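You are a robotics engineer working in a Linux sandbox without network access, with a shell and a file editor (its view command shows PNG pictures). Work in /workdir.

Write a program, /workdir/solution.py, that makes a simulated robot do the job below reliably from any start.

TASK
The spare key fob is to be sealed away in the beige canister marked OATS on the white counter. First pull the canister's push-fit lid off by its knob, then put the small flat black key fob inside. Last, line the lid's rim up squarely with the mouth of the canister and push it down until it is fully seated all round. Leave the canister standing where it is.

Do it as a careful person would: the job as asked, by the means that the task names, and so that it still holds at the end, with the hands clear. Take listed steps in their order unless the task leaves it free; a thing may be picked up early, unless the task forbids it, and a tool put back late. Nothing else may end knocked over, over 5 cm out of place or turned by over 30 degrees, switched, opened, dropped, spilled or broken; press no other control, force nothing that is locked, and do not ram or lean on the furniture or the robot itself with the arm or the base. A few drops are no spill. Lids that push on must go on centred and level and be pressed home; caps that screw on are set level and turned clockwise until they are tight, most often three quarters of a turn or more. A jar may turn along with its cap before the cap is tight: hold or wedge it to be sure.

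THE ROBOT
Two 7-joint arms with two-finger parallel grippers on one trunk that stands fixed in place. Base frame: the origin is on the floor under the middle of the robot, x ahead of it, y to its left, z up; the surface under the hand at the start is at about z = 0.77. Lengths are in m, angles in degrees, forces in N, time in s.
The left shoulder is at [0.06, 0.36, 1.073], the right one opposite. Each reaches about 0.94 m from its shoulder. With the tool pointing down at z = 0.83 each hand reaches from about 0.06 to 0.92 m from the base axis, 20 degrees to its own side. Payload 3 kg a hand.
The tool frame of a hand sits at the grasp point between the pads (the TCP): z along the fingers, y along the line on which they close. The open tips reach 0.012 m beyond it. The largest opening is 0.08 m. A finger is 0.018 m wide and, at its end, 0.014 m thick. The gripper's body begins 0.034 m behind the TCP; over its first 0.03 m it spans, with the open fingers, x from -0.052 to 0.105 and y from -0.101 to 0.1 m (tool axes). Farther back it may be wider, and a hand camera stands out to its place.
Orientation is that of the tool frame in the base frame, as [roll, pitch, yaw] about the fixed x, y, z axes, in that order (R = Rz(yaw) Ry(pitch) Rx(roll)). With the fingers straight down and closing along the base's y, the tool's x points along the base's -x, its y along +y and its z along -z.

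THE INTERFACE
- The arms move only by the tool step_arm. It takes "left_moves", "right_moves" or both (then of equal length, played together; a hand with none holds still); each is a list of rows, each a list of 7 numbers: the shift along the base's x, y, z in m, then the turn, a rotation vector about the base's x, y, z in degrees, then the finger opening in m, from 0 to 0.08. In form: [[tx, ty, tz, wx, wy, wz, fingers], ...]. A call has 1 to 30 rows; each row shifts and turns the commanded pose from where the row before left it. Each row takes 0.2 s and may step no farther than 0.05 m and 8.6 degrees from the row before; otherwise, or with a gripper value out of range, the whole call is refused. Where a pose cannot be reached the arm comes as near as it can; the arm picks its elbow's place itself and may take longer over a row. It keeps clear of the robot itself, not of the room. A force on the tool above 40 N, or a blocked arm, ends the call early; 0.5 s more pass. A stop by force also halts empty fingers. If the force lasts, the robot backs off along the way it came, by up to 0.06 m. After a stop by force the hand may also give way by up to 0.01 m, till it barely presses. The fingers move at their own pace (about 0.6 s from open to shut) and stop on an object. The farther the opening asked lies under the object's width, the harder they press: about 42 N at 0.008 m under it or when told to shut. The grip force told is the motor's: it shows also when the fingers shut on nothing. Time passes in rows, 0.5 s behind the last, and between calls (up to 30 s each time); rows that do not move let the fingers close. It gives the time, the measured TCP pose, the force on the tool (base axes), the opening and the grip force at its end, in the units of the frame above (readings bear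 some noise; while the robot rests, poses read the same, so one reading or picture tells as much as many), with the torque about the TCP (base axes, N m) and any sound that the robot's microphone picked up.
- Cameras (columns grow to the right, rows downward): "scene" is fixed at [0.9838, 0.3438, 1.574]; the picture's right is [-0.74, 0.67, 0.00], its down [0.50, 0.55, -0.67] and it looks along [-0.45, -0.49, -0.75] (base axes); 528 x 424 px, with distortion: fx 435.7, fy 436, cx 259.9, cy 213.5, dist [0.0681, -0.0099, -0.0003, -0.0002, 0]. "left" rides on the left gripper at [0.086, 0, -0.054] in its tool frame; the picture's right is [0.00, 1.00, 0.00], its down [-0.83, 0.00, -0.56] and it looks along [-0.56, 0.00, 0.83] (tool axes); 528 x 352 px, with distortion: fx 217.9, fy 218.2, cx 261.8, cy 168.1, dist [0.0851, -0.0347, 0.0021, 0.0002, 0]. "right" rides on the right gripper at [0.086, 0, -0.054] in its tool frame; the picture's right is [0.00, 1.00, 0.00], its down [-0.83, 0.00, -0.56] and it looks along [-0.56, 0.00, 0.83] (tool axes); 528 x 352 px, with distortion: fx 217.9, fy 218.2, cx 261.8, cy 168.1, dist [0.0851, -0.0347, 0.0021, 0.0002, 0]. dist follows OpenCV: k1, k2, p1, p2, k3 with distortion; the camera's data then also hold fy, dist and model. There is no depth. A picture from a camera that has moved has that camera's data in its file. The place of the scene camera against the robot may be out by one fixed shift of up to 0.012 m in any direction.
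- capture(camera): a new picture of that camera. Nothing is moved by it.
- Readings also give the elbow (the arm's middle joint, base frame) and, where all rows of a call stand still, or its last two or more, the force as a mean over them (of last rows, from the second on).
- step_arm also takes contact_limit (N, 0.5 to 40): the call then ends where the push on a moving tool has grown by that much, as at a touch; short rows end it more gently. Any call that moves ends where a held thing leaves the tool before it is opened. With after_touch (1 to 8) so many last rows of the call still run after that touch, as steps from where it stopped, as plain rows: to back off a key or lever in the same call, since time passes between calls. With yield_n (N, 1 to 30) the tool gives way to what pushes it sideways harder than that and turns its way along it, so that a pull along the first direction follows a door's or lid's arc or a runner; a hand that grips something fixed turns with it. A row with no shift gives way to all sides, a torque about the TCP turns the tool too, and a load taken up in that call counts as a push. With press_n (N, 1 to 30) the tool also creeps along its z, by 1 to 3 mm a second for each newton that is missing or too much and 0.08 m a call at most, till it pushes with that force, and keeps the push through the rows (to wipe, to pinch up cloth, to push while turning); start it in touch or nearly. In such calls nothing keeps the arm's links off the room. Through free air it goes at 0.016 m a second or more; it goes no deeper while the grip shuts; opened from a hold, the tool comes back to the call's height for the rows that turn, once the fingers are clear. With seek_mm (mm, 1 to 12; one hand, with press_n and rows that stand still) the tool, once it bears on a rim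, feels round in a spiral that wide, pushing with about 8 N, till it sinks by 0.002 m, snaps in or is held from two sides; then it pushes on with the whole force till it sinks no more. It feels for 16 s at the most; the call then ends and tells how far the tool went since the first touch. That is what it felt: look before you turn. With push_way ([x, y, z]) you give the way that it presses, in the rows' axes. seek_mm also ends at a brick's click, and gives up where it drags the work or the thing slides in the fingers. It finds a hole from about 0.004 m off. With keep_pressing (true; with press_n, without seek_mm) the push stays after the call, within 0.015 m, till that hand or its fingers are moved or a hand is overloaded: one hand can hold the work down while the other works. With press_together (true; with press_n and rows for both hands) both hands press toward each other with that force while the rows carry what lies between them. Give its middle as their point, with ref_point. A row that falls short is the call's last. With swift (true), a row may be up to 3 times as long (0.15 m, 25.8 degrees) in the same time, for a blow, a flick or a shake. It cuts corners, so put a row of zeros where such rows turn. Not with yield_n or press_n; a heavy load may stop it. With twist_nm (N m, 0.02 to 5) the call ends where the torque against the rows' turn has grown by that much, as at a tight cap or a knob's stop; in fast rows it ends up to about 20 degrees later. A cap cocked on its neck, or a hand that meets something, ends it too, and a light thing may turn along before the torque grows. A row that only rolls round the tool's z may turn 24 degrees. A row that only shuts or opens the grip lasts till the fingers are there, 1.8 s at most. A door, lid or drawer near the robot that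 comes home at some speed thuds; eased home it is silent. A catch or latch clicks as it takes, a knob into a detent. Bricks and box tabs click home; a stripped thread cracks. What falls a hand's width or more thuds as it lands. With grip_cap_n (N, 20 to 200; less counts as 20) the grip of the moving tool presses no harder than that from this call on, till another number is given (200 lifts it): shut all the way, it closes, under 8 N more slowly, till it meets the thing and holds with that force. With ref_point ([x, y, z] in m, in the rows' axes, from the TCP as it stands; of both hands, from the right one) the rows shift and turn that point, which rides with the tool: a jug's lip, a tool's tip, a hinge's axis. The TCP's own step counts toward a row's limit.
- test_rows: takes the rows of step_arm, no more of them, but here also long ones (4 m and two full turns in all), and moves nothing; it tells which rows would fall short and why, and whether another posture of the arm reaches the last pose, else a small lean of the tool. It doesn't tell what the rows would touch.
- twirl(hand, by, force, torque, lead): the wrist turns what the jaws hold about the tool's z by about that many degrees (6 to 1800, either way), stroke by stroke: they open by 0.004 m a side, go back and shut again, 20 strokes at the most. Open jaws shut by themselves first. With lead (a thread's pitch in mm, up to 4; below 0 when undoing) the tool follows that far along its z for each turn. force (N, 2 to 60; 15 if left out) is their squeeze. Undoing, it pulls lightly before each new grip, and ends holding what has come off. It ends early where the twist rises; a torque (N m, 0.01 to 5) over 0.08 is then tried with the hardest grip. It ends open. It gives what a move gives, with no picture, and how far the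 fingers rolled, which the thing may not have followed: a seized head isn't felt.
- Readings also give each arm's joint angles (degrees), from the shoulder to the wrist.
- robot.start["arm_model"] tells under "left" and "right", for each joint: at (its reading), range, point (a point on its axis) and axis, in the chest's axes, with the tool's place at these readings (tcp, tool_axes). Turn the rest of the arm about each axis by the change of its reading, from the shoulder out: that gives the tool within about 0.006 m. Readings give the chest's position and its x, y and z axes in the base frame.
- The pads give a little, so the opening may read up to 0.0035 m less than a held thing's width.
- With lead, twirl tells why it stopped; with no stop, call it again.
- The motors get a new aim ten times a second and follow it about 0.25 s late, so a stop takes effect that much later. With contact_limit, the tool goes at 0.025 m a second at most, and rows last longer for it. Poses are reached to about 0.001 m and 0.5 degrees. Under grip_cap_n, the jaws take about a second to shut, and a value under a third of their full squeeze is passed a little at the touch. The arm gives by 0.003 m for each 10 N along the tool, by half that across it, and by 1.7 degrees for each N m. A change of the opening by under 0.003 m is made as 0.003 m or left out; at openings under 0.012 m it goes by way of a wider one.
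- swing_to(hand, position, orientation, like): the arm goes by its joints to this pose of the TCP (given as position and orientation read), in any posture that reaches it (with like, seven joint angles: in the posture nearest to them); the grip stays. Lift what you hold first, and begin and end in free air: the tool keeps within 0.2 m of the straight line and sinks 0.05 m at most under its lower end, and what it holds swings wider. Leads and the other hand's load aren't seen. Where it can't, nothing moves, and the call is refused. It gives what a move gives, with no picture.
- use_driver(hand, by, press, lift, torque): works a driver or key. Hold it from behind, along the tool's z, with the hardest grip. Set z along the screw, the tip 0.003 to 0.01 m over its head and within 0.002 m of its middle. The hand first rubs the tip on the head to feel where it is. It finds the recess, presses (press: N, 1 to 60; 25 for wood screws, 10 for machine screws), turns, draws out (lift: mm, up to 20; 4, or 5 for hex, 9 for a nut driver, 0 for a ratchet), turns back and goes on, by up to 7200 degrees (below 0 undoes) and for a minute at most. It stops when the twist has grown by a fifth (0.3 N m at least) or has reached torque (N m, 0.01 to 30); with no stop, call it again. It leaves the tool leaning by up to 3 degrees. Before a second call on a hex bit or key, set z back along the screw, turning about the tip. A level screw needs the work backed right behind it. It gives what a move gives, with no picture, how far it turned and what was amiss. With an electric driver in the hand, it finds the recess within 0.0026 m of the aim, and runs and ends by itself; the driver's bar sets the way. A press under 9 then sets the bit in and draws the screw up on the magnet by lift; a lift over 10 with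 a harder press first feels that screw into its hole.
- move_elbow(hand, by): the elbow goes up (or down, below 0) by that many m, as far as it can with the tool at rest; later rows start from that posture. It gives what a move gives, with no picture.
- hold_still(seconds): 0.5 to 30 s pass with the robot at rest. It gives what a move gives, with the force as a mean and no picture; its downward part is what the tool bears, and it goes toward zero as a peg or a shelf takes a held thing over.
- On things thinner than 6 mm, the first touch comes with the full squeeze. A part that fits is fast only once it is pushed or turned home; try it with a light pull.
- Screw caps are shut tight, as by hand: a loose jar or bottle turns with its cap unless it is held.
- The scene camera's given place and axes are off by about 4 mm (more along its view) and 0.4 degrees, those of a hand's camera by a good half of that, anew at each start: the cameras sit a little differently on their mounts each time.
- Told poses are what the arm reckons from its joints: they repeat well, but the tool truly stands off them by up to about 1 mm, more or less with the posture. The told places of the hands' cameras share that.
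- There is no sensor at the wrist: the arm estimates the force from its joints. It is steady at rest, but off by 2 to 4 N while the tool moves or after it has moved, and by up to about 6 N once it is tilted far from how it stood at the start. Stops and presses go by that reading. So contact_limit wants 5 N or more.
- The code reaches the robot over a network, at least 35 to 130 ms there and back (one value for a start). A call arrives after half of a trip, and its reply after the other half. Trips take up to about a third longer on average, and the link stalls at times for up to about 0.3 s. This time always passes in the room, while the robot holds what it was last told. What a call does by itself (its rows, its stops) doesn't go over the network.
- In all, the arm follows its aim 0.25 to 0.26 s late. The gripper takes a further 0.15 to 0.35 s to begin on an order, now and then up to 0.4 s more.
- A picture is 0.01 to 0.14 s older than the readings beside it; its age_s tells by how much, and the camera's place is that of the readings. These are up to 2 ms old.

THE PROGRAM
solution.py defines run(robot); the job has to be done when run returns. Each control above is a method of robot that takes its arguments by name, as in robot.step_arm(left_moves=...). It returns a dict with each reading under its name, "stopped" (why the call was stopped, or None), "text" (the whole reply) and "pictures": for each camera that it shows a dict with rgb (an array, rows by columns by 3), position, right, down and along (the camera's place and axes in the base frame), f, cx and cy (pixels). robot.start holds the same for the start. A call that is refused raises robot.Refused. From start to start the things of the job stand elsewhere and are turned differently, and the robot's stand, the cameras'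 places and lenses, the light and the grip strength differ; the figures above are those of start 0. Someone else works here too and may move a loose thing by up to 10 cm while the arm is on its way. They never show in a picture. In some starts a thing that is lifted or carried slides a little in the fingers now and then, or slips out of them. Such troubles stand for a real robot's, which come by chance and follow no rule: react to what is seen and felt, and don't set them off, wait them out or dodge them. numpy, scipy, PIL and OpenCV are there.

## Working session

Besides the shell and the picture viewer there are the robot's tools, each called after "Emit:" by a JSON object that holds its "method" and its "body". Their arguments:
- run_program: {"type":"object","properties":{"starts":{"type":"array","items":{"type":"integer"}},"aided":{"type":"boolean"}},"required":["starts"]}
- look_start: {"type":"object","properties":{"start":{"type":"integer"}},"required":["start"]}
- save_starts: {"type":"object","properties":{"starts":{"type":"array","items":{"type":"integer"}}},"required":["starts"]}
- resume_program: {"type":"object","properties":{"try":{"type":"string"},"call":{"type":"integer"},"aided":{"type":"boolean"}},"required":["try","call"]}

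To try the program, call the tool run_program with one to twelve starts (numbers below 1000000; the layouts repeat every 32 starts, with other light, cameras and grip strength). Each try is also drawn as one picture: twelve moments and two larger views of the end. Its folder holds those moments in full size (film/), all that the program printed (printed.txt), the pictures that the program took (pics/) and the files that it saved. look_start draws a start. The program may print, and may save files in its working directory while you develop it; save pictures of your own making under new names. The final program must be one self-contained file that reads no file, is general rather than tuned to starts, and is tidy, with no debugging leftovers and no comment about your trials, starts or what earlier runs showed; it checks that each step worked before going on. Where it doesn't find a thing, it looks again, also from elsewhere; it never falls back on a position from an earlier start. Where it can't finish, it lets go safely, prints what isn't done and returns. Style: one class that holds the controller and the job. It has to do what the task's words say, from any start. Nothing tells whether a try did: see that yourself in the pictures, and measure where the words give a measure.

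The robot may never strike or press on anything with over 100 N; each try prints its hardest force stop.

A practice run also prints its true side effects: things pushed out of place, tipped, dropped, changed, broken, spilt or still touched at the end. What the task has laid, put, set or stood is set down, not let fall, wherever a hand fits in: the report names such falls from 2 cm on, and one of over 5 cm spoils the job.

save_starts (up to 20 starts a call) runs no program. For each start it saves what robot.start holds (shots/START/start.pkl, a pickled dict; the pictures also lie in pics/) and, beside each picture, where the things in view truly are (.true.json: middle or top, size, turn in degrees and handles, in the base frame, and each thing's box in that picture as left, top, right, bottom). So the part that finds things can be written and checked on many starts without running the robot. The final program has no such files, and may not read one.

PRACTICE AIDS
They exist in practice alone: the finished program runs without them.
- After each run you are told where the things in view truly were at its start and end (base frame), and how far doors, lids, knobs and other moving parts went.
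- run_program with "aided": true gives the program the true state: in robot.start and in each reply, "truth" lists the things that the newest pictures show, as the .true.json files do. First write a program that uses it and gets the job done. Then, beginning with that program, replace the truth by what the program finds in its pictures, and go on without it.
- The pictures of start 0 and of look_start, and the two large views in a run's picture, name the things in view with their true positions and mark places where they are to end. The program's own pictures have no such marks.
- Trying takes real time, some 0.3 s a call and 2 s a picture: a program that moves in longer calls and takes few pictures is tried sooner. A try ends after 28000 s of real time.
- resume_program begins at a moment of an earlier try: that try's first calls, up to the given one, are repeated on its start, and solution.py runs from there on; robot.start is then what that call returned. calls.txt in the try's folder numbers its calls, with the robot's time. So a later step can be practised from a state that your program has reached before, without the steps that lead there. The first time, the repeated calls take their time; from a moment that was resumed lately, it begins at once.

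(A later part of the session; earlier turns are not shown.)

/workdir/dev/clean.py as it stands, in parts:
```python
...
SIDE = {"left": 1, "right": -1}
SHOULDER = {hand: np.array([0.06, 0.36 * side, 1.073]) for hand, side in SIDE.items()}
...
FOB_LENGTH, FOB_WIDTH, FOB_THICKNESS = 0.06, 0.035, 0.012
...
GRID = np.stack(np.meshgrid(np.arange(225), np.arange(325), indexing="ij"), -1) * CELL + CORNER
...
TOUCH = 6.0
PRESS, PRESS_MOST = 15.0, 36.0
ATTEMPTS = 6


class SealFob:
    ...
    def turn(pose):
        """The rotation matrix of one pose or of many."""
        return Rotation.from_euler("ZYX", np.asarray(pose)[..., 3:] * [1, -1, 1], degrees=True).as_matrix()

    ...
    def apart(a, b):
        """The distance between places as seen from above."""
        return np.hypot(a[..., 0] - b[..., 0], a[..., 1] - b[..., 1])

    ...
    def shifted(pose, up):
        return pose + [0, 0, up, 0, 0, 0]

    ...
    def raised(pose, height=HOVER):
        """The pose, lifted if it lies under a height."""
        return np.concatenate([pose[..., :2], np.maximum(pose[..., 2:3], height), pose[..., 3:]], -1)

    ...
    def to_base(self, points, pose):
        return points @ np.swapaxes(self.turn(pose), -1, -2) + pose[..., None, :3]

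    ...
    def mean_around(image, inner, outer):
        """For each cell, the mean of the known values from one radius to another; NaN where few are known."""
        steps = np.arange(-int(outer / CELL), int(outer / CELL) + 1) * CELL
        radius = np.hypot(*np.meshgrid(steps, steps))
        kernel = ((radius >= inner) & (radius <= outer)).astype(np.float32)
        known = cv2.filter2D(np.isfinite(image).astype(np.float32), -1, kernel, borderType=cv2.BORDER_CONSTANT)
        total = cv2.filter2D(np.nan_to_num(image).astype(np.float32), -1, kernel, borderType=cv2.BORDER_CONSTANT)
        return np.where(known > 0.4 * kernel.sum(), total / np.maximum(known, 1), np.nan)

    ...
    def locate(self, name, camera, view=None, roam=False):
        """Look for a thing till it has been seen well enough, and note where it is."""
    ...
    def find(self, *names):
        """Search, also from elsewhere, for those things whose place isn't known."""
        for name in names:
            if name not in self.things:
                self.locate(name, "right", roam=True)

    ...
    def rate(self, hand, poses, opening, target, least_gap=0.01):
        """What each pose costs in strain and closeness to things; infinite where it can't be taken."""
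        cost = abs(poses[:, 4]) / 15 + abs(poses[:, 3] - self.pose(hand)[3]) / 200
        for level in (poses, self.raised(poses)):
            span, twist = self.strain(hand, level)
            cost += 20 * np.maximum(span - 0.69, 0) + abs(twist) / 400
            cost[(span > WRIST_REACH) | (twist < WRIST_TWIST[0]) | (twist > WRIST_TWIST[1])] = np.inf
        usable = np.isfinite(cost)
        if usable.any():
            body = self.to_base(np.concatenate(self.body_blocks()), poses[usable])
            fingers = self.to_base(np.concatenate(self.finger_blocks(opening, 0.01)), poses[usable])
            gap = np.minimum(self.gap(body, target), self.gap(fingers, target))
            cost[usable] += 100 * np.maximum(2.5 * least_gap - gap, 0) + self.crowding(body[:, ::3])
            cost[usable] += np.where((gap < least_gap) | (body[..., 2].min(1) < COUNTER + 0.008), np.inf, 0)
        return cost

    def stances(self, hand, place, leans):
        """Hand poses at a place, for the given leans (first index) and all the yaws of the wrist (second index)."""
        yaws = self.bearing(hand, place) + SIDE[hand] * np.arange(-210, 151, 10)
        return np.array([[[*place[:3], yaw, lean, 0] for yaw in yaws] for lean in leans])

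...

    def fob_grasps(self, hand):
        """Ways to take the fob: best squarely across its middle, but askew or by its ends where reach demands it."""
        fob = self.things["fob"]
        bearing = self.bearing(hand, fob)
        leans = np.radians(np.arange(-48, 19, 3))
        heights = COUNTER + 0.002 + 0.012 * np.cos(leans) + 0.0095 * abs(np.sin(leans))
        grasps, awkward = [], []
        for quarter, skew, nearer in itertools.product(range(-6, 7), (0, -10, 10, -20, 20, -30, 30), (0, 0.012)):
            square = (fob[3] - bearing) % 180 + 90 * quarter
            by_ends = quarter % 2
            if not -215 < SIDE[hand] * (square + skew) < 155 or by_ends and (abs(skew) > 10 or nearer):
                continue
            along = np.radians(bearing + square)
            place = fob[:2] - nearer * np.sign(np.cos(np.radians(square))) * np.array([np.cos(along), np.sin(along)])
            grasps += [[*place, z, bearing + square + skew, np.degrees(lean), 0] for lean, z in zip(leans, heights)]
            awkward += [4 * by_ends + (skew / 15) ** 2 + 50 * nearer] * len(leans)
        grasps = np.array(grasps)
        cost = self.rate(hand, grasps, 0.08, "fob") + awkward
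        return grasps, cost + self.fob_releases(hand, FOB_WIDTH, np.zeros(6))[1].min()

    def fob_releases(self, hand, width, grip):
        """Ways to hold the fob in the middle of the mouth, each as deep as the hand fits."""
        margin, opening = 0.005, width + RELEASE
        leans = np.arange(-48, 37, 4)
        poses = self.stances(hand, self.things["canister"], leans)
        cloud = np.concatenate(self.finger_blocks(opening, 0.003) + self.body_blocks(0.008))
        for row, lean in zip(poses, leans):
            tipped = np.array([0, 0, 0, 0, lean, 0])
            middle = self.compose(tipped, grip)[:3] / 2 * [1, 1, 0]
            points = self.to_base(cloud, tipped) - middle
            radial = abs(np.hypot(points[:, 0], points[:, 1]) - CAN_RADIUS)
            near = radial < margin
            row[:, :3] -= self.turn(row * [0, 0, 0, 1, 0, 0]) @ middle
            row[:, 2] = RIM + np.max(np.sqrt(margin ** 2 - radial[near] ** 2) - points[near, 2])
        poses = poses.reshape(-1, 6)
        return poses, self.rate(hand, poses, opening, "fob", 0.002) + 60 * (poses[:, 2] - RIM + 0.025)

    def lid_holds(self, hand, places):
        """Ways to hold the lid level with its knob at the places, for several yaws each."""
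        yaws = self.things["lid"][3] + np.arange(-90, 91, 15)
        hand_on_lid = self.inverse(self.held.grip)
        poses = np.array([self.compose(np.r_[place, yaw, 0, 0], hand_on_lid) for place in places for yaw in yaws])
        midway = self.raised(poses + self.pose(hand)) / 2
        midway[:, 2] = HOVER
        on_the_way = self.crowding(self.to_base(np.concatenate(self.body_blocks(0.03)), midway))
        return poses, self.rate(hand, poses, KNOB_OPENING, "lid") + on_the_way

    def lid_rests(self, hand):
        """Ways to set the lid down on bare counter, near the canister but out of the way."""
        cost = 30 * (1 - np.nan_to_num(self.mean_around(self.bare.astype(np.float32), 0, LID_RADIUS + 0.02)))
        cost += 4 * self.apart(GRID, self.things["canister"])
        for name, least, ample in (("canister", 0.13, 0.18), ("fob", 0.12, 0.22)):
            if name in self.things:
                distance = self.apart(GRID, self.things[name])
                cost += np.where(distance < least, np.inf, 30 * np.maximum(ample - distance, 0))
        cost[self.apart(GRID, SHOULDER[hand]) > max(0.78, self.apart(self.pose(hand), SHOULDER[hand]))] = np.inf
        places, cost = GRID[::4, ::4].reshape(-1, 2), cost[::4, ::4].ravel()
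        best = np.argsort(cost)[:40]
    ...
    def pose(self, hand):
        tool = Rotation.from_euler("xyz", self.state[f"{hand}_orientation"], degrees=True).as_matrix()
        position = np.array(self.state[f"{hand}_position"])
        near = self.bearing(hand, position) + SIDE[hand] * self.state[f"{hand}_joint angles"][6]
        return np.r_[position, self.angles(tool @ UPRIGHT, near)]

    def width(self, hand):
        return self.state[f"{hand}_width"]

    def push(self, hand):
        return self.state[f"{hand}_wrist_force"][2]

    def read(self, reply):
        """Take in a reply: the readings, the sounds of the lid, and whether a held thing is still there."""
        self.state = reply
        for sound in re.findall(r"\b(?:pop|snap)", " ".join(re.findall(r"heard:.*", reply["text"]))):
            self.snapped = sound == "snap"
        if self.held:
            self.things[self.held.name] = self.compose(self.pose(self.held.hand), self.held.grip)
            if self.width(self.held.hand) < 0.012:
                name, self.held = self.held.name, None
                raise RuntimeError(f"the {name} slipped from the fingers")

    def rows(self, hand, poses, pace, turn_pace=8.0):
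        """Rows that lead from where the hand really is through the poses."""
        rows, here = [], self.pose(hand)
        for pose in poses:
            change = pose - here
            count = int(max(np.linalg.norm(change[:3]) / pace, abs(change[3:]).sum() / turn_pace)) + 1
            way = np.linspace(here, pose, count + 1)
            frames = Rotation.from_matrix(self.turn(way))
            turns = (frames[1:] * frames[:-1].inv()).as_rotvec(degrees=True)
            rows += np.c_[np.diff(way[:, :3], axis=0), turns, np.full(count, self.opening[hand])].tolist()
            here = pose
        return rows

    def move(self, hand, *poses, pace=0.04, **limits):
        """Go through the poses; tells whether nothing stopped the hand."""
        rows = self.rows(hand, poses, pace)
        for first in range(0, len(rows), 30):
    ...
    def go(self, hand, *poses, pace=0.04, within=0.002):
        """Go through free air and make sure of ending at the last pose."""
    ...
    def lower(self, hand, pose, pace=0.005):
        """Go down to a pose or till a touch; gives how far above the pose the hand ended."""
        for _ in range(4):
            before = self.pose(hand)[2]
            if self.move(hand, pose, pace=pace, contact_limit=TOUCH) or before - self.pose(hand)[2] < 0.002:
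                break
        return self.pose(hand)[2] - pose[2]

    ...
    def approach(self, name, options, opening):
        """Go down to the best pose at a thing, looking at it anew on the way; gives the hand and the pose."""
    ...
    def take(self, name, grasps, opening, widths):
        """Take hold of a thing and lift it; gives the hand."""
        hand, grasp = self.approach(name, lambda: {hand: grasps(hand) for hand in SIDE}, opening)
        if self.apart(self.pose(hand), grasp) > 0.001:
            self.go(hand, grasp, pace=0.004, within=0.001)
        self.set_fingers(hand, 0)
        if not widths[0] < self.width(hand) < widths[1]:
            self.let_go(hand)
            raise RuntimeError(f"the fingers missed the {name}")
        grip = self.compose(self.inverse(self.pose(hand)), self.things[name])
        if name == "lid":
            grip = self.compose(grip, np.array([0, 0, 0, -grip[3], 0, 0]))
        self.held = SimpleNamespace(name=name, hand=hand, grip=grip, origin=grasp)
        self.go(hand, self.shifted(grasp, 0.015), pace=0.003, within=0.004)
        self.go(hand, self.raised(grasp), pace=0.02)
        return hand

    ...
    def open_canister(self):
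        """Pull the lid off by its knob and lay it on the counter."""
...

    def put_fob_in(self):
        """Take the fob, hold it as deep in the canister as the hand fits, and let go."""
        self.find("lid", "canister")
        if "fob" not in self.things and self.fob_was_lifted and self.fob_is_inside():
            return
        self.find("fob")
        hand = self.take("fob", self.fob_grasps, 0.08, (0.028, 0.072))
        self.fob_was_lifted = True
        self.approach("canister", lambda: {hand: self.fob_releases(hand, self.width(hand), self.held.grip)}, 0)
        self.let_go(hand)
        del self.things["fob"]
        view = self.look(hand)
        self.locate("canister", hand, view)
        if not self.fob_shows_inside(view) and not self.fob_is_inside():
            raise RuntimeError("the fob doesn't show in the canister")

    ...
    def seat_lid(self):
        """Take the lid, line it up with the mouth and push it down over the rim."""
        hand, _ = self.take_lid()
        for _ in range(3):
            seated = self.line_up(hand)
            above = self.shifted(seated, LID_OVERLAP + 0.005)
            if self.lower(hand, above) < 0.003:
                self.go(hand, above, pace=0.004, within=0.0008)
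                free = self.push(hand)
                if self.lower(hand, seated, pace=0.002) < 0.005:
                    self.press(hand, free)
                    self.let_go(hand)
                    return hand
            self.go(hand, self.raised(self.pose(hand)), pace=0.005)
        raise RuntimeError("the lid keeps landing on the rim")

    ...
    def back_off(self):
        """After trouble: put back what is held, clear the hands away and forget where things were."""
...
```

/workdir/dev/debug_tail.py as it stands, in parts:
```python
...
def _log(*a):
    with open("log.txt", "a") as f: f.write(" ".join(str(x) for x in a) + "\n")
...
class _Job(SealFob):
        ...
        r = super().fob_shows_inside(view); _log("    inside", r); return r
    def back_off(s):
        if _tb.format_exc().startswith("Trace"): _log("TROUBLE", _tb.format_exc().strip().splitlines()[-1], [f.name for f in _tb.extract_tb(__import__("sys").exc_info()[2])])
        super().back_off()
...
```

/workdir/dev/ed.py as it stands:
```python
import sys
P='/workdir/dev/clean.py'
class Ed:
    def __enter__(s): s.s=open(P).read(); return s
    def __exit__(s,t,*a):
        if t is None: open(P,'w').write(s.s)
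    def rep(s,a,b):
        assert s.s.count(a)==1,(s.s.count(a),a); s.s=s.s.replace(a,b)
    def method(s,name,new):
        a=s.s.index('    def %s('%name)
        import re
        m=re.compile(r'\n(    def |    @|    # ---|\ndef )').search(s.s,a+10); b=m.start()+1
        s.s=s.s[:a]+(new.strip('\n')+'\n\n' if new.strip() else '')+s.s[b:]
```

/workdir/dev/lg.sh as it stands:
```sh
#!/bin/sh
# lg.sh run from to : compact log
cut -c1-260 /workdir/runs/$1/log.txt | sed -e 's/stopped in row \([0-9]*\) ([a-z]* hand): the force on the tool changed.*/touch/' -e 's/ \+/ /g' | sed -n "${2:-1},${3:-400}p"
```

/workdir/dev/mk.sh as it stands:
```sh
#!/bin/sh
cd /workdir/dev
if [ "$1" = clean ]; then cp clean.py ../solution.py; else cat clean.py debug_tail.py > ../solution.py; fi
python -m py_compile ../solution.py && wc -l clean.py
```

```bash
cd /workdir; for s in 16 21 20; do echo "== $s"; dev/lg.sh 010_start$s | grep -v capture | grep -A24 -m1 'CHOOSE reach the fob' | sed -e 's/c(0[^)]*) l([^)]*)//' | cut -c1-250; done
```

```text
== 16
 CHOOSE reach the fob {'left': 7.8, 'right': inf}
22 37s r 8 [0.4801 -0.3591 1.2001|24.9 0.5 0.0] F [0.4, 0.6, -0.7] w 0.0257 q7 -24.1  k(0.824 -0.012 0.776 t0)
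 -> left [0.8212 -0.0141 0.7872|102.9 -33.0 0.0] [ 0.712 102.43 ]
24 43s l 25 [0.8212 -0.0142 0.9894|102.7 -33.0 0.0] F [1.0, 0.3, -0.6] w 0.0801 q7 115.4  k(0.824 -0.012 0.776 t0)
 see fob flat left [0.8267 -0.0136 0.7761|83.5 0.0 0.0] 132/132 err mm [ 2.7 -1.6 0.1]
26 50s l 30 c [0.8270 -0.0140 0.8398|103.1 -33.0 -0.1] F [-1.0, 0.1, 1.1] w 0.0801 q7 110.1  k(0.824 -0.012 0.776 t0)
27 52s l 6 c [0.8284 -0.0141 0.8103|103.6 -33.0 -0.1] F [0.9, -0.7, -0.3] w 0.0801 q7 109.9  k(0.824 -0.012 0.776 t0)
 see fob flat left [0.8252 -0.0132 0.7755|83.6 -0.0 -0.0] 327/327 err mm [ 1.2 -1.2 -0.5]
29 54s l 5 c [0.8252 -0.0125 0.7862|103.6 -33.0 -0.1] F [-1.1, -0.9, 0.3] w 0.0801 q7 108.9  k(0.824 -0.012 0.776 t0)
 see fob flat left [0.8250 -0.0128 0.7752|83.6 -0.0 0.0] 399/399 err mm [ 1. -0.8 -0.8]
31 55s l 1 [0.8251 -0.0126 0.7863|103.6 -33.0 -0.1] F [-1.1, -0.9, 0.4] w 0.0343 q7 108.9  k(0.826 -0.016 0.776 t0)
32 57s l 6 [0.8253 -0.0123 0.8014|103.6 -33.0 -0.1] F [0.7, 0.0, -0.9] w 0.0343 q7 109.1  k(0.826 -0.016 0.791 t0)
33 60s l 10 [0.8246 -0.0129 0.9902|103.6 -32.9 0.3] F [-0.5, 1.0, -0.3] w 0.0343 q7 115.8  k(0.826 -0.017 0.980 t0)
 CHOOSE reach the canister {'left': 2.4}
34 test left hand would fall short: row 2, 3, 4, 5, 6 (row 2: the arm is stretched; short by 0.018 m and 19.0 degrees; another posture of the arm reaches the last pose)
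35 test left hand would fall short: row 2, 3, 4, 5, 6, 7 (row 2: the arm is stretched; short by 0.017 m and 19.0 degrees; another posture of the arm reaches the last pose)
36 test left hand would fall short: row 2, 3, 4, 5, 6 (row 2: the arm is stretched; short by 0.016 m and 15.0 degrees; another posture of the arm reaches the last pose)
37 test left hand would fall short: row 2, 3, 4, 5, 6, 7 (row 2: the arm is stretched; short by 0.016 m and 14.0 degrees; another posture of the arm reaches the last pose)
38 test left hand would fall short: row 2, 3, 4, 5, 6 (row 2: the arm is stretched; short by 0.018 m and 19.0 degrees; another posture of the arm reaches the last pose)
39 test left hand would fall short: row 2, 3, 4, 5, 6, 7 (row 2: the arm is stretched; short by 0.015 m and 18.0 degrees; another posture of the arm reaches the last pose)
40 test left hand would fall short: row 2, 3, 4, 5, 6, 7, 8 (row 2: the arm is stretched; short by 0.015 m and 17.0 degrees; another posture of the arm reaches the last pose)
41 test left hand would fall short: row 2, 3, 4, 5, 6 (row 2: the arm is stretched; short by 0.018 m and 16.0 degrees; another posture of the arm reaches the last pose)
42 test left hand would fall short: row 2, 3, 4, 5, 6, 7 (row 2: the arm is stretched; short by 0.015 m and 18.0 degrees; another posture of the arm reaches the last pose)
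43 test left hand would fall short: row 2, 3, 4, 5 (row 2: the arm is stretched; short by 0.022 m and 17.0 degrees; another posture of the arm reaches the last pose)
44 test left hand would fall short: row 2, 3, 4, 5 (row 2: the arm is stretched; short by 0.022 m and 17.0 degrees; another posture of the arm reaches the last pose)
== 21
 CHOOSE reach the fob {'left': 6.14, 'right': inf}
22 36s r 9 [0.4796 -0.3606 1.2000|24.8 0.3 -0.0] F [0.9, -0.3, 0.5] w 0.0255 q7 -26.4  k(0.901 0.123 0.776 t0)
 -> left [0.8992 0.1224 0.7873|-160.7 -39.0 0.0] [ 0.713 -112.16 ]
24 44s l 30 [0.9008 0.1246 0.9910|-160.6 -38.9 0.2] F [1.4, 1.7, -1.0] w 0.0801 q7 -127.5  k(0.901 0.123 0.776 t0)
25 45s l 1 [0.8986 0.1220 0.9882|-160.6 -38.9 0.1] F [1.6, 1.5, -0.9] w 0.0801 q7 -127.0  k(0.901 0.123 0.776 t0)
 see fob flat left [0.9011 0.1250 0.7761|18.8 -0.0 0.0] 134/134 err mm [0.1 2. 0.1]
27 52s l 30 c [0.9018 0.1247 0.8416|-160.6 -38.9 0.2] F [0.9, 2.3, 0.8] w 0.0801 q7 -120.7  k(0.901 0.123 0.776 t0)
28 54s l 6 c [0.9022 0.1249 0.8122|-161.1 -39.2 -0.1] F [2.2, 3.5, -0.4] w 0.0801 q7 -119.9  k(0.901 0.123 0.776 t0)
 see fob flat left [0.9013 0.1248 0.7755|18.7 -0.0 0.0] 327/327 err mm [ 0.3 1.8 -0.5]
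30 56s l 6 c [0.9020 0.1253 0.7866|-161.1 -39.2 -0.1] F [2.2, 1.4, 0.9] w 0.0801 q7 -119.5  k(0.901 0.123 0.776 t0)
 see fob flat left [0.9015 0.1246 0.7749|18.6 0.0 0.0] 404/404 err mm [ 0.5 1.6 -1.1]
32 57s l 1 [0.9019 0.1252 0.7866|-161.1 -39.2 -0.1] F [2.0, 1.5, 1.0] w 0.0343 q7 -119.5  k(0.900 0.124 0.776 t0)
33 59s l 5 [0.9011 0.1248 0.8016|-161.3 -38.9 0.1] F [1.3, 1.3, -1.7] w 0.0343 q7 -120.0  k(0.899 0.124 0.791 t0)
34 60s l 10 [0.9013 0.1246 0.8686|-161.4 -38.9 0.1] F [0.7, 2.5, 0.6] w 0.0 q7 -123.0 STOP stopped in row 4 (left hand): the held thing left the tool; the commanded pose is now the measured one  k(0.907 0.11
TROUBLE RuntimeError: the fob slipped from the fingers ['run', 'put_fob_in', 'take', 'go', 'move', 'read']
35 62s r 0 [0.4803 -0.3602 1.2002|24.9 0.1 -0.2] F [0.8, 0.1, 1.4] w 0.0255 q7 -26.3  k(0.907 0.117 0.776 t0)
36 68s l 30 [0.5177 0.3463 1.1997|-40.1 -0.0 -0.1] F [2.7, 0.0, 0.2] w 0.0 q7 -37.4  k(0.907 0.117 0.776 t0)
37 70s l 3 [0.4803 0.3599 1.2003|-25.2 -0.0 -0.1] F [0.8, 1.7, 1.8] w 0.0 q7 -24.1  k(0.907 0.117 0.776 t0)
 see lid lying right [0.6178 -0.1246 0.8089|0.0 0.1 0.5] 112/112 err mm [-1.2 -0.6 -0.1]
 see canister open left [0.7663 -0.0686 0.9049|-0.0 0.0 -0.0] 222/222 err mm [-2.7 0.4 -0.1]
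 see fob flat scene [0.9024 0.1192 0.7760|218.0 0.0 0.0] 99/99 err mm [-4.6 2.2 0. ]
 CHOOSE reach the fob {'left': 8.04, 'right': inf}
 -> left [0.9024 0.1192 0.7873|-162.0 -42.0 0.0] [ 0.714 -109.152]
45 80s l 30 [0.8658 0.1309 1.0099|-161.9 -38.1 0.3] F [0.6, 2.0, -0.3] w 0.0798 q7 -126.1  k(0.907 0.117 0.776 t0)
46 81s l 1 [0.9015 0.1197 0.9902|-162.0 -41.7 0.2] F [2.9, 2.6, -0.9] w 0.0798 q7 -124.8  k(0.907 0.117 0.776 t0)
== 20
 CHOOSE reach the fob {'left': 11.59, 'right': inf}
22 42s r 17 [0.4807 -0.3597 1.1992|24.8 0.1 0.2] F [-1.5, -0.4, -1.7] w 0.0256 q7 -23.7  k(0.875 0.079 0.776 t0)
 -> left [0.8718 0.0809 0.7872|110.7 -45.0 0.0] [ 0.713 89.767]
24 48s l 27 [0.8722 0.0797 0.9894|110.6 -44.9 0.0] F [-0.1, 2.3, 1.4] w 0.0799 q7 105.0  k(0.875 0.079 0.776 t0)
 see fob flat left [0.8773 0.0801 0.7761|79.8 0.0 0.0] 137/137 err mm [2.3 1.1 0.1]
26 55s l 30 c [0.8746 0.0800 0.8404|109.8 -45.0 -0.3] F [0.6, 2.0, 0.1] w 0.0799 q7 96.9  k(0.875 0.079 0.776 t0)
27 57s l 6 c [0.8755 0.0803 0.8096|109.9 -45.0 -0.3] F [-0.3, 2.9, 0.4] w 0.0799 q7 96.3  k(0.875 0.079 0.776 t0)
 see fob flat left [0.8772 0.0802 0.7755|79.7 -0.0 -0.0] 334/334 err mm [ 2.2 1.2 -0.5]
29 59s l 5 c [0.8768 0.0805 0.7879|109.8 -45.0 0.3] F [1.1, 2.9, 1.1] w 0.0799 q7 97.4  k(0.875 0.079 0.776 t0)
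 see fob flat left [0.8770 0.0801 0.7752|79.7 -0.0 0.0] 398/398 err mm [ 2. 1.1 -0.8]
31 61s l 1 [0.8766 0.0802 0.7871|109.8 -44.9 0.4] F [0.8, 2.9, 0.2] w 0.0342 q7 97.4  k(0.879 0.074 0.776 t0)
32 63s l 5 [0.8776 0.0802 0.8010|109.3 -45.0 -0.4] F [0.0, 1.3, -0.7] w 0.0342 q7 96.6  k(0.880 0.074 0.790 t1)
33 64s l 10 [0.8778 0.0808 0.8733|109.8 -45.1 0.1] F [0.6, 2.3, 0.4] w 0.0 q7 98.5 STOP stopped in row 4 (left hand): the held thing left the tool; the commanded pose is now the measured one  k(0.880 0.076 0
TROUBLE RuntimeError: the fob slipped from the fingers ['run', 'put_fob_in', 'take', 'go', 'move', 'read']
34 66s r 0 [0.4811 -0.3597 1.1997|24.8 0.2 0.2] F [0.8, 2.1, -4.2] w 0.0256 q7 -23.7  k(0.880 0.076 0.776 t0)
35 73s l 29 [0.4799 0.3601 1.2003|-24.8 0.1 -0.1] F [0.9, -0.6, 1.0] w 0.0 q7 -21.7  k(0.880 0.076 0.776 t0)
 see lid lying left [0.5995 -0.1330 0.8090|0.0 0.0 0.1] 97/97 err mm [-2.5 6. 0. ]
 see canister open left [0.7771 -0.0996 0.9049|0.0 0.0 0.0] 149/149 err mm [-3.9 5.4 -0.1]
 see fob flat scene [0.8782 0.0769 0.7760|-86.1 -0.0 -0.0] 95/95 err mm [-1.8 0.9 0. ]
 CHOOSE reach the fob {'left': 9.62, 'right': inf}
 -> left [0.8774 0.0889 0.7873|113.9 -42.0 0.0] [ 0.714 95.772]
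44 82s l 27 [0.8763 0.0882 0.9910|113.8 -42.1 0.1] F [0.8, 1.6, 0.6] w 0.0799 q7 109.5  k(0.880 0.076 0.776 t0)
 see fob flat left [0.8820 0.0764 0.7761|-86.2 -0.0 -0.0] 133/133 err mm [2. 0.4 0.1]
46 90s l 30 c [0.8791 0.0883 0.8428|113.8 -42.1 0.1] F [0.6, 2.1, 0.9] w 0.0799 q7 102.3  k(0.880 0.076 0.776 t0)
47 92s l 7 c [0.8801 0.0890 0.8093|113.8 -42.1 0.1] F [0.6, 1.4, 0.9] w 0.0799 q7 101.6  k(0.880 0.076 0.776 t0)
```

```bash
cd /workdir && for s in 10; do echo "== $s"; dev/lg.sh 010_start$s | grep -v capture | grep -A52 -m1 'CHOOSE reach the fob' | sed -e 's/c(0[^)]*) l([^)]*)//' | cut -c1-170; done; for s in 19 27; do dev/lg.sh 010_start$s | grep -A3 -m1 'CHOOSE reach the can' | cut -c1-260; done
```

```text
== 10
 CHOOSE reach the fob {'left': 5.42, 'right': 6.02}
23 38s r 8 [0.4795 -0.3602 1.2001|24.9 -0.0 -0.2] F [-0.6, 1.1, -1.3] w 0.0253 q7 -24.7  k(0.711 0.052 0.776 t0)
 -> left [0.7086 0.0530 0.7840|-92.6 0.0 0.0] [ 0.635 -67.253]
25 44s l 19 [0.7085 0.0546 0.9907|-92.6 -0.1 0.1] F [-0.5, -0.3, 0.5] w 0.08 q7 -66.6  k(0.711 0.052 0.776 t0)
 see fob flat left [0.7114 0.0506 0.7760|-3.1 0.0 -0.0] 153/153 err mm [ 0.4 -1.4 0. ]
27 51s l 30 c [0.7111 0.0505 0.8408|-93.0 -0.1 -0.0] F [-0.2, 0.0, 1.6] w 0.08 q7 -67.0  k(0.711 0.052 0.776 t0)
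28 53s l 6 c [0.7121 0.0502 0.8109|-93.0 -0.1 -0.0] F [-0.9, -0.3, 1.5] w 0.08 q7 -66.9  k(0.711 0.052 0.776 t0)
 see fob flat left [0.7113 0.0496 0.7750|-3.2 0.0 0.0] 324/324 err mm [ 0.3 -2.4 -1. ]
30 55s l 6 c [0.7112 0.0495 0.7828|-93.0 -0.1 -0.0] F [0.3, 0.3, 0.8] w 0.08 q7 -66.7  k(0.711 0.052 0.776 t0)
 see fob flat left [0.7115 0.0488 0.7751|-3.3 0.0 0.0] 383/383 err mm [ 0.5 -3.2 -0.9]
32 57s l 1 [0.7119 0.0499 0.7831|-93.1 0.2 0.1] F [0.5, -1.0, 0.8] w 0.0591 q7 -67.0  k(0.712 0.052 0.776 t0)
33 59s l 6 [0.7110 0.0482 0.7973|-93.4 -0.1 0.1] F [0.0, -0.4, 1.2] w 0.0393 q7 -66.9 STOP stopped in row 6 (left hand): the held thing left the tool; the commanded pose 
TROUBLE RuntimeError: the left hand was stopped: stopped in row 6 (left hand): the held thing left the tool; the commanded pose is now the measured one ['run', 'put_fob_i
34 61s r 0 [0.4806 -0.3598 1.1995|24.9 -0.1 0.0] F [-1.3, -0.4, -0.8] w 0.0253 q7 -24.8  k(0.708 0.052 0.776 t0)
35 67s l 23 [0.4813 0.3593 1.1995|-25.1 0.1 -0.2] F [-2.1, -0.3, 0.2] w 0.0 q7 -23.3  k(0.708 0.052 0.776 t0)
 see lid lying right [0.5353 -0.1425 0.8089|-0.0 0.0 0.4] 128/128 err mm [ 0.3 -1.5 -0.1]
 see canister open right [0.7174 -0.0920 0.9050|0.0 0.0 -0.0] 183/183 err mm [ 0.4 -0. -0. ]
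 see fob flat left [0.7063 0.0541 0.7760|-2.0 0.0 -0.0] 61/120 err mm [-1.7 2.1 0. ]
 CHOOSE reach the fob {'left': 5.43, 'right': 6.04}
 -> left [0.7063 0.0541 0.7840|-92.0 0.0 0.0] [ 0.632 -66.688]
41 74s l 19 [0.7057 0.0553 0.9903|-92.1 -0.3 0.2] F [-0.3, 0.2, 0.0] w 0.0796 q7 -65.6  k(0.708 0.052 0.776 t0)
 see fob flat left [0.7088 0.0507 0.7761|-3.7 -0.0 -0.0] 153/153 err mm [ 0.8 -1.3 0.1]
43 81s l 30 c [0.7084 0.0527 0.8401|-93.5 -0.0 0.2] F [-0.4, -1.4, 1.0] w 0.0796 q7 -66.9  k(0.708 0.052 0.776 t0)
44 83s l 6 c [0.7092 0.0512 0.8109|-93.9 0.3 -0.2] F [-1.4, -0.3, 0.5] w 0.0796 q7 -67.5  k(0.708 0.052 0.776 t0)
 see fob flat left [0.7088 0.0498 0.7749|-3.9 0.0 0.0] 323/323 err mm [ 0.8 -2.2 -1.1]
46 85s l 6 c [0.7084 0.0506 0.7826|-93.9 0.2 0.1] F [-0.9, -1.2, 1.7] w 0.0796 q7 -67.1  k(0.708 0.052 0.776 t0)
 see fob flat left [0.7087 0.0488 0.7750|-4.0 0.0 0.0] 380/380 err mm [ 0.7 -3.2 -1. ]
48 86s l 1 [0.7086 0.0489 0.7824|-93.8 -0.3 0.0] F [-0.4, 0.2, 0.2] w 0.0796 q7 -66.6  k(0.708 0.052 0.776 t0)
49 88s l 1 [0.7086 0.0488 0.7824|-93.8 -0.3 0.0] F [-0.3, 0.1, 0.1] w 0.0591 q7 -66.6  k(0.709 0.051 0.776 t0)
50 90s l 6 [0.7085 0.0487 0.7978|-93.8 -0.3 0.0] F [-0.2, -0.1, 0.0] w 0.0591 q7 -66.6  k(0.709 0.052 0.791 t0)
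51 91s l 10 [0.7084 0.0491 0.8955|-94.3 0.4 0.1] F [-1.5, -0.9, 0.2] w 0.0 q7 -67.4 STOP stopped in row 6 (left hand): the held thing left the tool; the commanded pose is
TROUBLE RuntimeError: the fob slipped from the fingers ['run', 'put_fob_in', 'take', 'go', 'move', 'read']
52 93s r 0 [0.4806 -0.3598 1.1995|24.9 -0.1 0.0] F [0.2, 1.0, -1.8] w 0.0253 q7 -24.8  k(0.718 0.040 0.776 t0)
53 98s l 21 [0.4807 0.3591 1.1995|-25.0 0.2 -0.3] F [0.1, 0.7, 0.3] w 0.0 q7 -24.4  k(0.718 0.040 0.776 t0)
 see lid lying right [0.5352 -0.1425 0.8090|-0.0 0.1 0.4] 128/128 err mm [ 0.2 -1.5 -0. ]
 see canister open right [0.7174 -0.0919 0.9050|0.0 0.0 -0.0] 180/180 err mm [ 0.4 0.1 -0. ]
 see fob flat left [0.7159 0.0430 0.7760|30.3 0.0 0.0] 62/108 err mm [-2.1 3. 0. ]
 CHOOSE reach the fob {'left': 4.18, 'right': 4.92}
 -> left [0.7159 0.0430 0.7866|40.3 -21.0 0.0] [ 0.681 51.774]
59 106s l 19 [0.7149 0.0443 0.9906|40.4 -20.9 0.3] F [0.3, -0.1, 0.2] w 0.0798 q7 63.9  k(0.718 0.040 0.776 t0)
 see fob flat left [0.7166 0.0397 0.7760|28.6 -0.0 0.0] 134/134 err mm [-1.4 -0.3 0. ]
61 113s l 30 c [0.7147 0.0405 0.8402|38.7 -21.1 -0.1] F [-1.1, 0.6, 0.8] w 0.0798 q7 59.1  k(0.718 0.040 0.776 t0)
62 115s l 6 c [0.7148 0.0399 0.8105|38.7 -21.1 -0.2] F [-0.4, -0.5, 0.8] w 0.0798 q7 58.6  k(0.718 0.040 0.776 t0)
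 see fob flat left [0.7177 0.0399 0.7747|28.7 -0.0 -0.0] 319/319 err mm [-0.3 -0.1 -1.3]
64 117s l 6 c [0.7177 0.0401 0.7849|38.2 -21.2 -0.1] F [-0.5, -0.3, 0.2] w 0.0798 q7 57.6  k(0.718 0.040 0.776 t0)
 see fob flat left [0.7179 0.0397 0.7745|28.7 -0.0 -0.0] 397/397 err mm [-0.1 -0.3 -1.5]
66 118s l 1 [0.7178 0.0402 0.7850|38.2 -21.2 -0.1] F [-0.5, -0.3, 0.2] w 0.0345 q7 57.7  k(0.718 0.040 0.776 t0)
67 120s l 6 [0.7181 0.0396 0.8002|38.8 -21.2 -0.0] F [-0.8, -0.5, -0.1] w 0.0345 q7 58.4  k(0.718 0.040 0.791 t0)
68 123s l 10 [0.7178 0.0395 0.9900|38.9 -20.8 0.3] F [0.2, 0.4, 1.1] w 0.0345 q7 62.3  k(0.718 0.040 0.981 t0)
 CHOOSE reach the canister {'left': 1.03}
 -> left [0.7158 -0.0905 0.8811|-34.5 4.0 0.0] [ 0.693 -0.018]
70 126s l 14 [0.7150 -0.0909 0.9906|-34.6 4.1 -0.0] F [-0.5, -0.1, 0.1] w 0.0345 q7 6.1  k(0.718 -0.093 0.983 t25)
 see canister open left [0.7174 -0.0925 0.9047|0.0 0.1 0.1] 294/294 err mm [ 0.4 -0.5 -0.3]
 CHOOSE reach the canister {'left': 5.0}
35 test left hand would fall short: row 2, 3, 4, 5, 6, 7 (row 2: the arm is stretched; short by 0.007 m and 7.0 degrees; another posture of the arm reaches the last pose)
36 test left hand would fall short: row 2, 3, 4, 5, 6, 7 (row 2: the arm is stretched; short by 0.008 m and 8.0 degrees; another posture of the arm reaches the last pose)
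37 test left hand would fall short: row 2, 3, 4, 5, 6, 7 (row 2: joint 7 at its end (1 is at the shoulder); short by 0.006 m and 5.0 degrees; another posture of the arm reaches the last pose)
 CHOOSE reach the canister {'left': 2.99}
37 test left hand would fall short: row 2, 3, 4, 5, 6, 7 (row 2: the arm is stretched; short by 0.016 m and 8.0 degrees; another posture of the arm reaches the last pose)
38 test left hand would fall short: row 2, 3, 4, 5, 6 (row 2: the arm is stretched; short by 0.019 m and 9.0 degrees; another posture of the arm reaches the last pose)
39 test left hand would fall short: row 2, 3, 4, 5, 6, 7 (row 2: the arm is stretched; short by 0.016 m and 7.0 degrees; another posture of the arm reaches the last pose)
```

```bash
cd /workdir && for s in 21 20 27; do echo "== $s"; dev/lg.sh 010_start$s | grep -v -e capture -e test -e ' see ' | grep -B3 -e 'left the tool' -e 'w 0.0 .*STOP' | sed -e 's/c(0[^)]*) l([^)]*)//' -e 's/stopped in row//; s/(left hand): the held thing left the tool; the commanded pose is now the measured one/LEFT/' | cut -c1-170; done; grep -h -o 'heard[^]]*' runs/010_*/log.txt | sort | uniq -c; sed -n 40,44p runs/010_start21/calls.txt | cut -c1-300; ls runs/010_start21/pics | grep png | tr '\n' ' '
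```

```text
== 21
30 56s l 6 c [0.9020 0.1253 0.7866|-161.1 -39.2 -0.1] F [2.2, 1.4, 0.9] w 0.0801 q7 -119.5  k(0.901 0.123 0.776 t0)
32 57s l 1 [0.9019 0.1252 0.7866|-161.1 -39.2 -0.1] F [2.0, 1.5, 1.0] w 0.0343 q7 -119.5  k(0.900 0.124 0.776 t0)
33 59s l 5 [0.9011 0.1248 0.8016|-161.3 -38.9 0.1] F [1.3, 1.3, -1.7] w 0.0343 q7 -120.0  k(0.899 0.124 0.791 t0)
34 60s l 10 [0.9013 0.1246 0.8686|-161.4 -38.9 0.1] F [0.7, 2.5, 0.6] w 0.0 q7 -123.0 STOP  4 LEFT  k(0.907 0.11
--
51 92s l 5 c [0.9073 0.1186 0.7863|-162.1 -42.2 -0.1] F [2.2, 1.6, 0.5] w 0.0798 q7 -117.2  k(0.907 0.117 0.776 t0)
53 94s l 1 [0.9072 0.1185 0.7860|-162.5 -42.2 -0.1] F [0.6, 2.4, -0.3] w 0.0343 q7 -117.4  k(0.911 0.119 0.776 t0)
54 95s l 6 [0.9075 0.1193 0.8013|-162.5 -42.2 -0.1] F [1.2, 0.8, -1.2] w 0.0343 q7 -117.3  k(0.912 0.120 0.791 t0)
55 97s l 10 [0.9070 0.1192 0.8972|-161.7 -42.0 0.3] F [1.9, 2.1, -0.3] w 0.0 q7 -120.8 STOP  6 LEFT  k(0.914 0.1
== 20
29 59s l 5 c [0.8768 0.0805 0.7879|109.8 -45.0 0.3] F [1.1, 2.9, 1.1] w 0.0799 q7 97.4  k(0.875 0.079 0.776 t0)
31 61s l 1 [0.8766 0.0802 0.7871|109.8 -44.9 0.4] F [0.8, 2.9, 0.2] w 0.0342 q7 97.4  k(0.879 0.074 0.776 t0)
32 63s l 5 [0.8776 0.0802 0.8010|109.3 -45.0 -0.4] F [0.0, 1.3, -0.7] w 0.0342 q7 96.6  k(0.880 0.074 0.790 t1)
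33 64s l 10 [0.8778 0.0808 0.8733|109.8 -45.1 0.1] F [0.6, 2.3, 0.4] w 0.0 q7 98.5 STOP  4 LEFT  k(0.880 0.076 0
--
51 96s l 1 [0.8806 0.0888 0.7861|113.8 -42.1 -0.6] F [0.9, 3.2, 1.8] w 0.0799 q7 101.4  k(0.880 0.076 0.776 t0)
52 97s l 1 [0.8806 0.0888 0.7861|113.8 -42.0 -0.6] F [0.8, 3.2, 1.7] w 0.0342 q7 101.4  k(0.889 0.072 0.776 t0)
53 99s l 6 [0.8811 0.0885 0.8013|113.8 -42.0 0.1] F [0.1, 1.8, 0.2] w 0.0342 q7 101.9  k(0.889 0.072 0.791 t1)
54 100s l 10 [0.8812 0.0890 0.8685|113.8 -41.9 0.2] F [0.8, 2.0, 0.6] w 0.0 q7 103.6 STOP  4 LEFT  k(0.892 0.092
--
227 339s r 0 [0.4802 -0.3601 1.1992|24.9 -0.1 0.2] F [-0.3, -0.7, -3.2] w 0.0256 q7 -23.9  k(0.903 0.094 0.980 t0)
228 340s l 2 [0.8951 0.1044 0.9901|126.1 -45.2 0.7] F [0.2, 2.1, 1.5] w 0.0342 q7 113.7  k(0.903 0.094 0.980 t1)
229 346s l 30 c [0.8943 0.1045 0.8427|126.2 -45.4 0.1] F [0.2, 3.1, 0.8] w 0.0342 q7 104.9  k(0.902 0.094 0.832 t1)
230 349s l 10 c [0.8948 0.1045 0.7971|125.6 -45.2 -0.8] F [0.6, 1.1, 2.2] w 0.0 q7 103.6 STOP  10 LEFT  k(0.911 0
== 27
TROUBLE RuntimeError: there is no clear way to reach the canister ['run', 'put_fob_in', 'approach', 'choose', 'choose']
151 194s r 0 [0.4798 -0.3600 1.1996|25.3 0.1 -0.5] F [-0.4, 1.6, 0.2] w 0.0253 q7 -27.2  k(0.908 0.129 0.972 t1)
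152 195s l 2 [0.9053 0.1310 0.9905|-164.0 -39.0 0.0] F [-0.1, -0.2, -0.6] w 0.0335 q7 -128.3  k(0.907 0.130 0.974 t1)
153 199s l 30 c [0.9051 0.1307 0.8904|-163.4 -39.0 0.0] F [-0.4, -0.2, 0.8] w 0.0243 q7 -123.9 STOP  21 LEFT ['heard: thud'] c(0.760 -0.133 0.837 t0) l(0.586 -0.15
--
182 248s l 6 c [0.9051 0.1287 0.7854|-169.6 -36.0 0.3] F [-0.1, -1.5, 0.5] w 0.0795 q7 -133.4  k(0.907 0.128 0.776 t0)
184 250s l 1 [0.9051 0.1287 0.7852|-169.7 -36.1 0.3] F [-0.2, -1.6, 0.3] w 0.034 q7 -133.4  k(0.907 0.127 0.776 t0)
185 251s l 5 [0.9049 0.1284 0.7989|-169.9 -35.7 0.0] F [-0.4, -0.7, -1.0] w 0.0343 q7 -133.7  k(0.907 0.126 0.777 t1)
186 252s l 10 [0.9051 0.1281 0.8059|-169.9 -35.8 0.0] F [0.0, -0.9, -1.9] w 0.0 q7 -133.8 STOP  1 LEFT  k(0.907 
--
266 362s l 1 [0.9035 0.1216 0.7832|-170.6 -36.4 0.2] F [0.2, 0.0, 1.1] w 0.08 q7 -132.5  k(0.907 0.122 0.776 t0)
267 364s l 1 [0.9033 0.1216 0.7830|-170.8 -36.3 -0.0] F [0.8, -0.2, -0.4] w 0.0343 q7 -132.5  k(0.907 0.120 0.776 t0)
268 366s l 6 [0.9051 0.1217 0.7977|-170.4 -35.8 0.1] F [-0.6, 0.4, -1.2] w 0.0343 q7 -133.1  k(0.909 0.120 0.791 t1)
269 367s l 10 [0.9045 0.1210 0.8736|-170.5 -36.0 0.1] F [-0.6, 0.4, -0.7] w 0.0 q7 -134.0 STOP  4 LEFT  k(0.911 
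     12 heard: pop'
      6 heard: snap'
      4 heard: thud'
40 70.6 s capture
41 70.8 s capture
42 71.1 s capture
43 71.3 s capture
44 71.8 s test_rows
000_left.png 000_right.png 000_scene.png 005_right.png 007_right.png 009_right.png 014_right.png 026_right.png 033_left.png 037_left.png 039_left.png 048_right.png 049_right.png 050_left.png 051_right.png 052_left.png 053_scene.png 058_left.png 062_left.png 064_left.png 073_right.png 074_right.png 075_left.png 076_right.png 077_left.png 078_scene.png 083_left.png 087_left.png 093_right.png 094_right.png 095_left.png 096_scene.png 097_right.png 098_left.png 099_scene.png 101_right.png 102_right.png 103_left.png 104_scene.png 105_right.png 106_left.png 107_scene.png 109_right.png 110_right.png 111_left.png 112_scene.png 113_right.png 114_left.png 115_scene.png 
```

```bash
cd /workdir/dev && python - <<'E'
from ed import *
with Ed() as e:
    e.method('rows','''
    def rows(self, hand, poses, pace, turn_pace=8.0):
        """Rows from where the hand really is through the poses; it tilts directly while it spins about itself."""
        way = np.array([self.pose(hand), *poses])
        spins = Rotation.from_euler("z", way[:, 3:4], degrees=True)
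        way = np.c_[way[:, :4], (Rotation.from_matrix(self.turn(way)) * spins.inv()).as_rotvec(degrees=True)]
        rows = []
        for here, there in zip(way, way[1:]):
            shift, spin, tilt = map(np.linalg.norm, np.split(there - here, [3, 4]))
            count = int(max(shift / pace, (spin + tilt) / turn_pace)) + 1
            steps = np.linspace(here, there, count + 1)
            frames = Rotation.from_rotvec(steps[:, 4:], True) * Rotation.from_euler("z", steps[:, 3:4], True)
            turns = (frames[1:] * frames[:-1].inv()).as_rotvec(degrees=True)
            rows += np.c_[np.diff(steps[:, :3], axis=0), turns, np.full(count, self.opening[hand])].tolist()
        return rows
''')
    e.rep("            if self.width(self.held.hand) < 0.012:","            if self.width(self.held.hand) < 0.012 or \"left the tool\" in (reply[\"stopped\"] or \"\"):")
    e.rep("cost = abs(poses[:, 4]) / 15 +","cost = np.hypot(poses[:, 4], poses[:, 5]) / 15 +")
    e.rep('''    def fob_grasps(self, hand):''','''    def fob_grasps(self, hand, fob=None):''')
    e.rep('''        fob = self.things["fob"]
        bearing = self.bearing(hand, fob)''','''        fob = self.things["fob"] if fob is None else fob
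        bearing = self.bearing(hand, fob)''')
    e.rep('''        cost = self.rate(hand, grasps, 0.08, "fob") + awkward
        return grasps, cost + self.fob_releases(hand, FOB_WIDTH, np.zeros(6))[1].min()
''','''        cost = self.rate(hand, grasps, 0.08, "fob") + awkward
        return grasps, cost + self.fob_releases(hand, FOB_WIDTH, np.zeros(6))[1].min()

    def fob_touches(self, hand, stroke):
        """Ways to set the shut fingertips on top of the fob and to drag it from there by a stroke."""
        fob = self.things["fob"]
        poses = self.stances(hand, fob, range(-60, 21, 10)).reshape(-1, 6)
        poses = np.concatenate([poses + [0, 0, FOB_THICKNESS / 2, 0, 0, roll] for roll in range(-40, 41, 10)])
        corners = np.array([(x, y, -0.012) for x in (-0.009, 0.009) for y in (-0.014, 0.014)])
        corners = self.to_base(corners, poses * [0, 0, 0, 1, 1, 1])
        lowest = corners[..., 2:] < corners[..., 2:].min(1, keepdims=True) + 0.0005
        poses[:, :3] -= (corners * lowest).sum(1) / lowest.sum(1)
        cost = np.zeros(len(poses))
        for share in (0, 0.5, 1):
            usable = np.isfinite(cost)
            if usable.any():
                cost[usable] += self.rate(hand, poses[usable] + share * stroke, 0, "fob", 0.006) / 3
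        return poses, cost

    def fob_strokes(self):
        """The drags over free counter that would leave the fob much easier to take, the best first."""
        def awkwardness(place):
            nearest = min(self.apart(place, shoulder) for shoulder in SHOULDER.values())
            return min(30 + 100 * nearest, *(self.fob_grasps(hand, place)[1].min() for hand in SIDE))

        fob = self.things["fob"]
        worth_it = awkwardness(fob) - DRAG_COST
        if worth_it < 1:
            return []
        room = self.mean_around((self.heights == 0) & ~self.gangway, 0, 0.03) > 0.9
        rated = []
        for length, angle in itertools.product((0.04, 0.08, 0.13), np.radians(np.arange(0, 360, 22.5))):
            stroke = length * np.array([np.cos(angle), np.sin(angle), 0, 0, 0, 0])
            way = np.linspace(fob, fob + stroke, 8)
            clear = all(self.apart(way, self.things[name])[1:].min() > min(0.095, self.apart(fob, self.things[name]))
                        for name in ("canister", "lid"))
            if clear and room.flat[self.apart(GRID, way[-1]).argmin()]:
                rated.append((awkwardness(way[-1]) + 5 * length, stroke))
        return [stroke for cost, stroke in sorted(rated, key=lambda pair: pair[0]) if cost < worth_it]
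''')
    e.rep("ATTEMPTS = 6\n","DRAG_COST = 4.0\nATTEMPTS = 8\n")
    e.rep('''        if self.apart(self.pose(hand), grasp) > 0.001:
            self.go(hand, grasp, pace=0.004, within=0.001)
''','''        if self.apart(self.pose(hand), grasp) > 0.001:
            self.go(hand, grasp, pace=0.004, within=0.001)
        if name == "fob":
            self.lower(hand, self.shifted(grasp, -0.005), pace=0.002)
''')
    e.method('press','''
    def press(self, hand, free, enough):
        """Push straight down in small steps till the force over its free reading is enough."""
        for _ in range(14):
            if self.push(hand) - free > enough():
                break
            self.read(self.robot.step_arm(**{f"{hand}_moves": [[0, 0, -0.0015, 0, 0, 0, self.opening[hand]]]}))
            if self.state["stopped"]:
                break

    def seating_force(self):
        return PRESS if self.snapped else PRESS_MOST
''')
    e.s=e.s.replace("self.press(hand, free)","self.press(hand, free, self.seating_force)")
    e.rep('''    def put_fob_in(self):''','''    def drag_fob(self):
        """Where the fob lies too far off or too near the canister, drag it with a fingertip; tells if it did."""
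        for stroke in self.fob_strokes()[:8]:
            if any(np.isfinite(self.fob_touches(hand, stroke)[1].min()) for hand in SIDE):
                break
        else:
            return False
        hand, touch = self.approach("fob", lambda: {hand: self.fob_touches(hand, stroke) for hand in SIDE}, 0)
        free = self.push(hand)
        self.lower(hand, self.shifted(touch, -0.005), pace=0.002)
        self.press(hand, free, lambda: TOUCH)
        self.move(hand, self.pose(hand) + stroke, pace=0.005)
        self.go(hand, self.raised(self.pose(hand)), pace=0.01, within=0.004)
        self.things["fob"] = self.things["fob"] + stroke
        self.locate("fob", hand)
        return True

    def put_fob_in(self):''')
    e.rep('''        self.find("fob")
        hand =''','''        self.find("fob")
        self.open_canister()
        for _ in range(3):
            if not self.drag_fob():
                break
        hand =''')
E
python - <<'E'
s=open('/workdir/dev/debug_tail.py').read()
s=s.replace("    def back_off(s):","    def fob_strokes(s):\n        r = super().fob_strokes(); _log('  strokes', [x[:2].round(2).tolist() for x in r[:4]]); return r\n    def back_off(s):")
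open('/workdir/dev/debug_tail.py','w').write(s)
E
sed -i 's/known = cv2.filter2D(np.isfinite(image)/known = cv2.filter2D(np.isfinite(image)/' clean.py; ./mk.sh
```

```text
1040 clean.py
```

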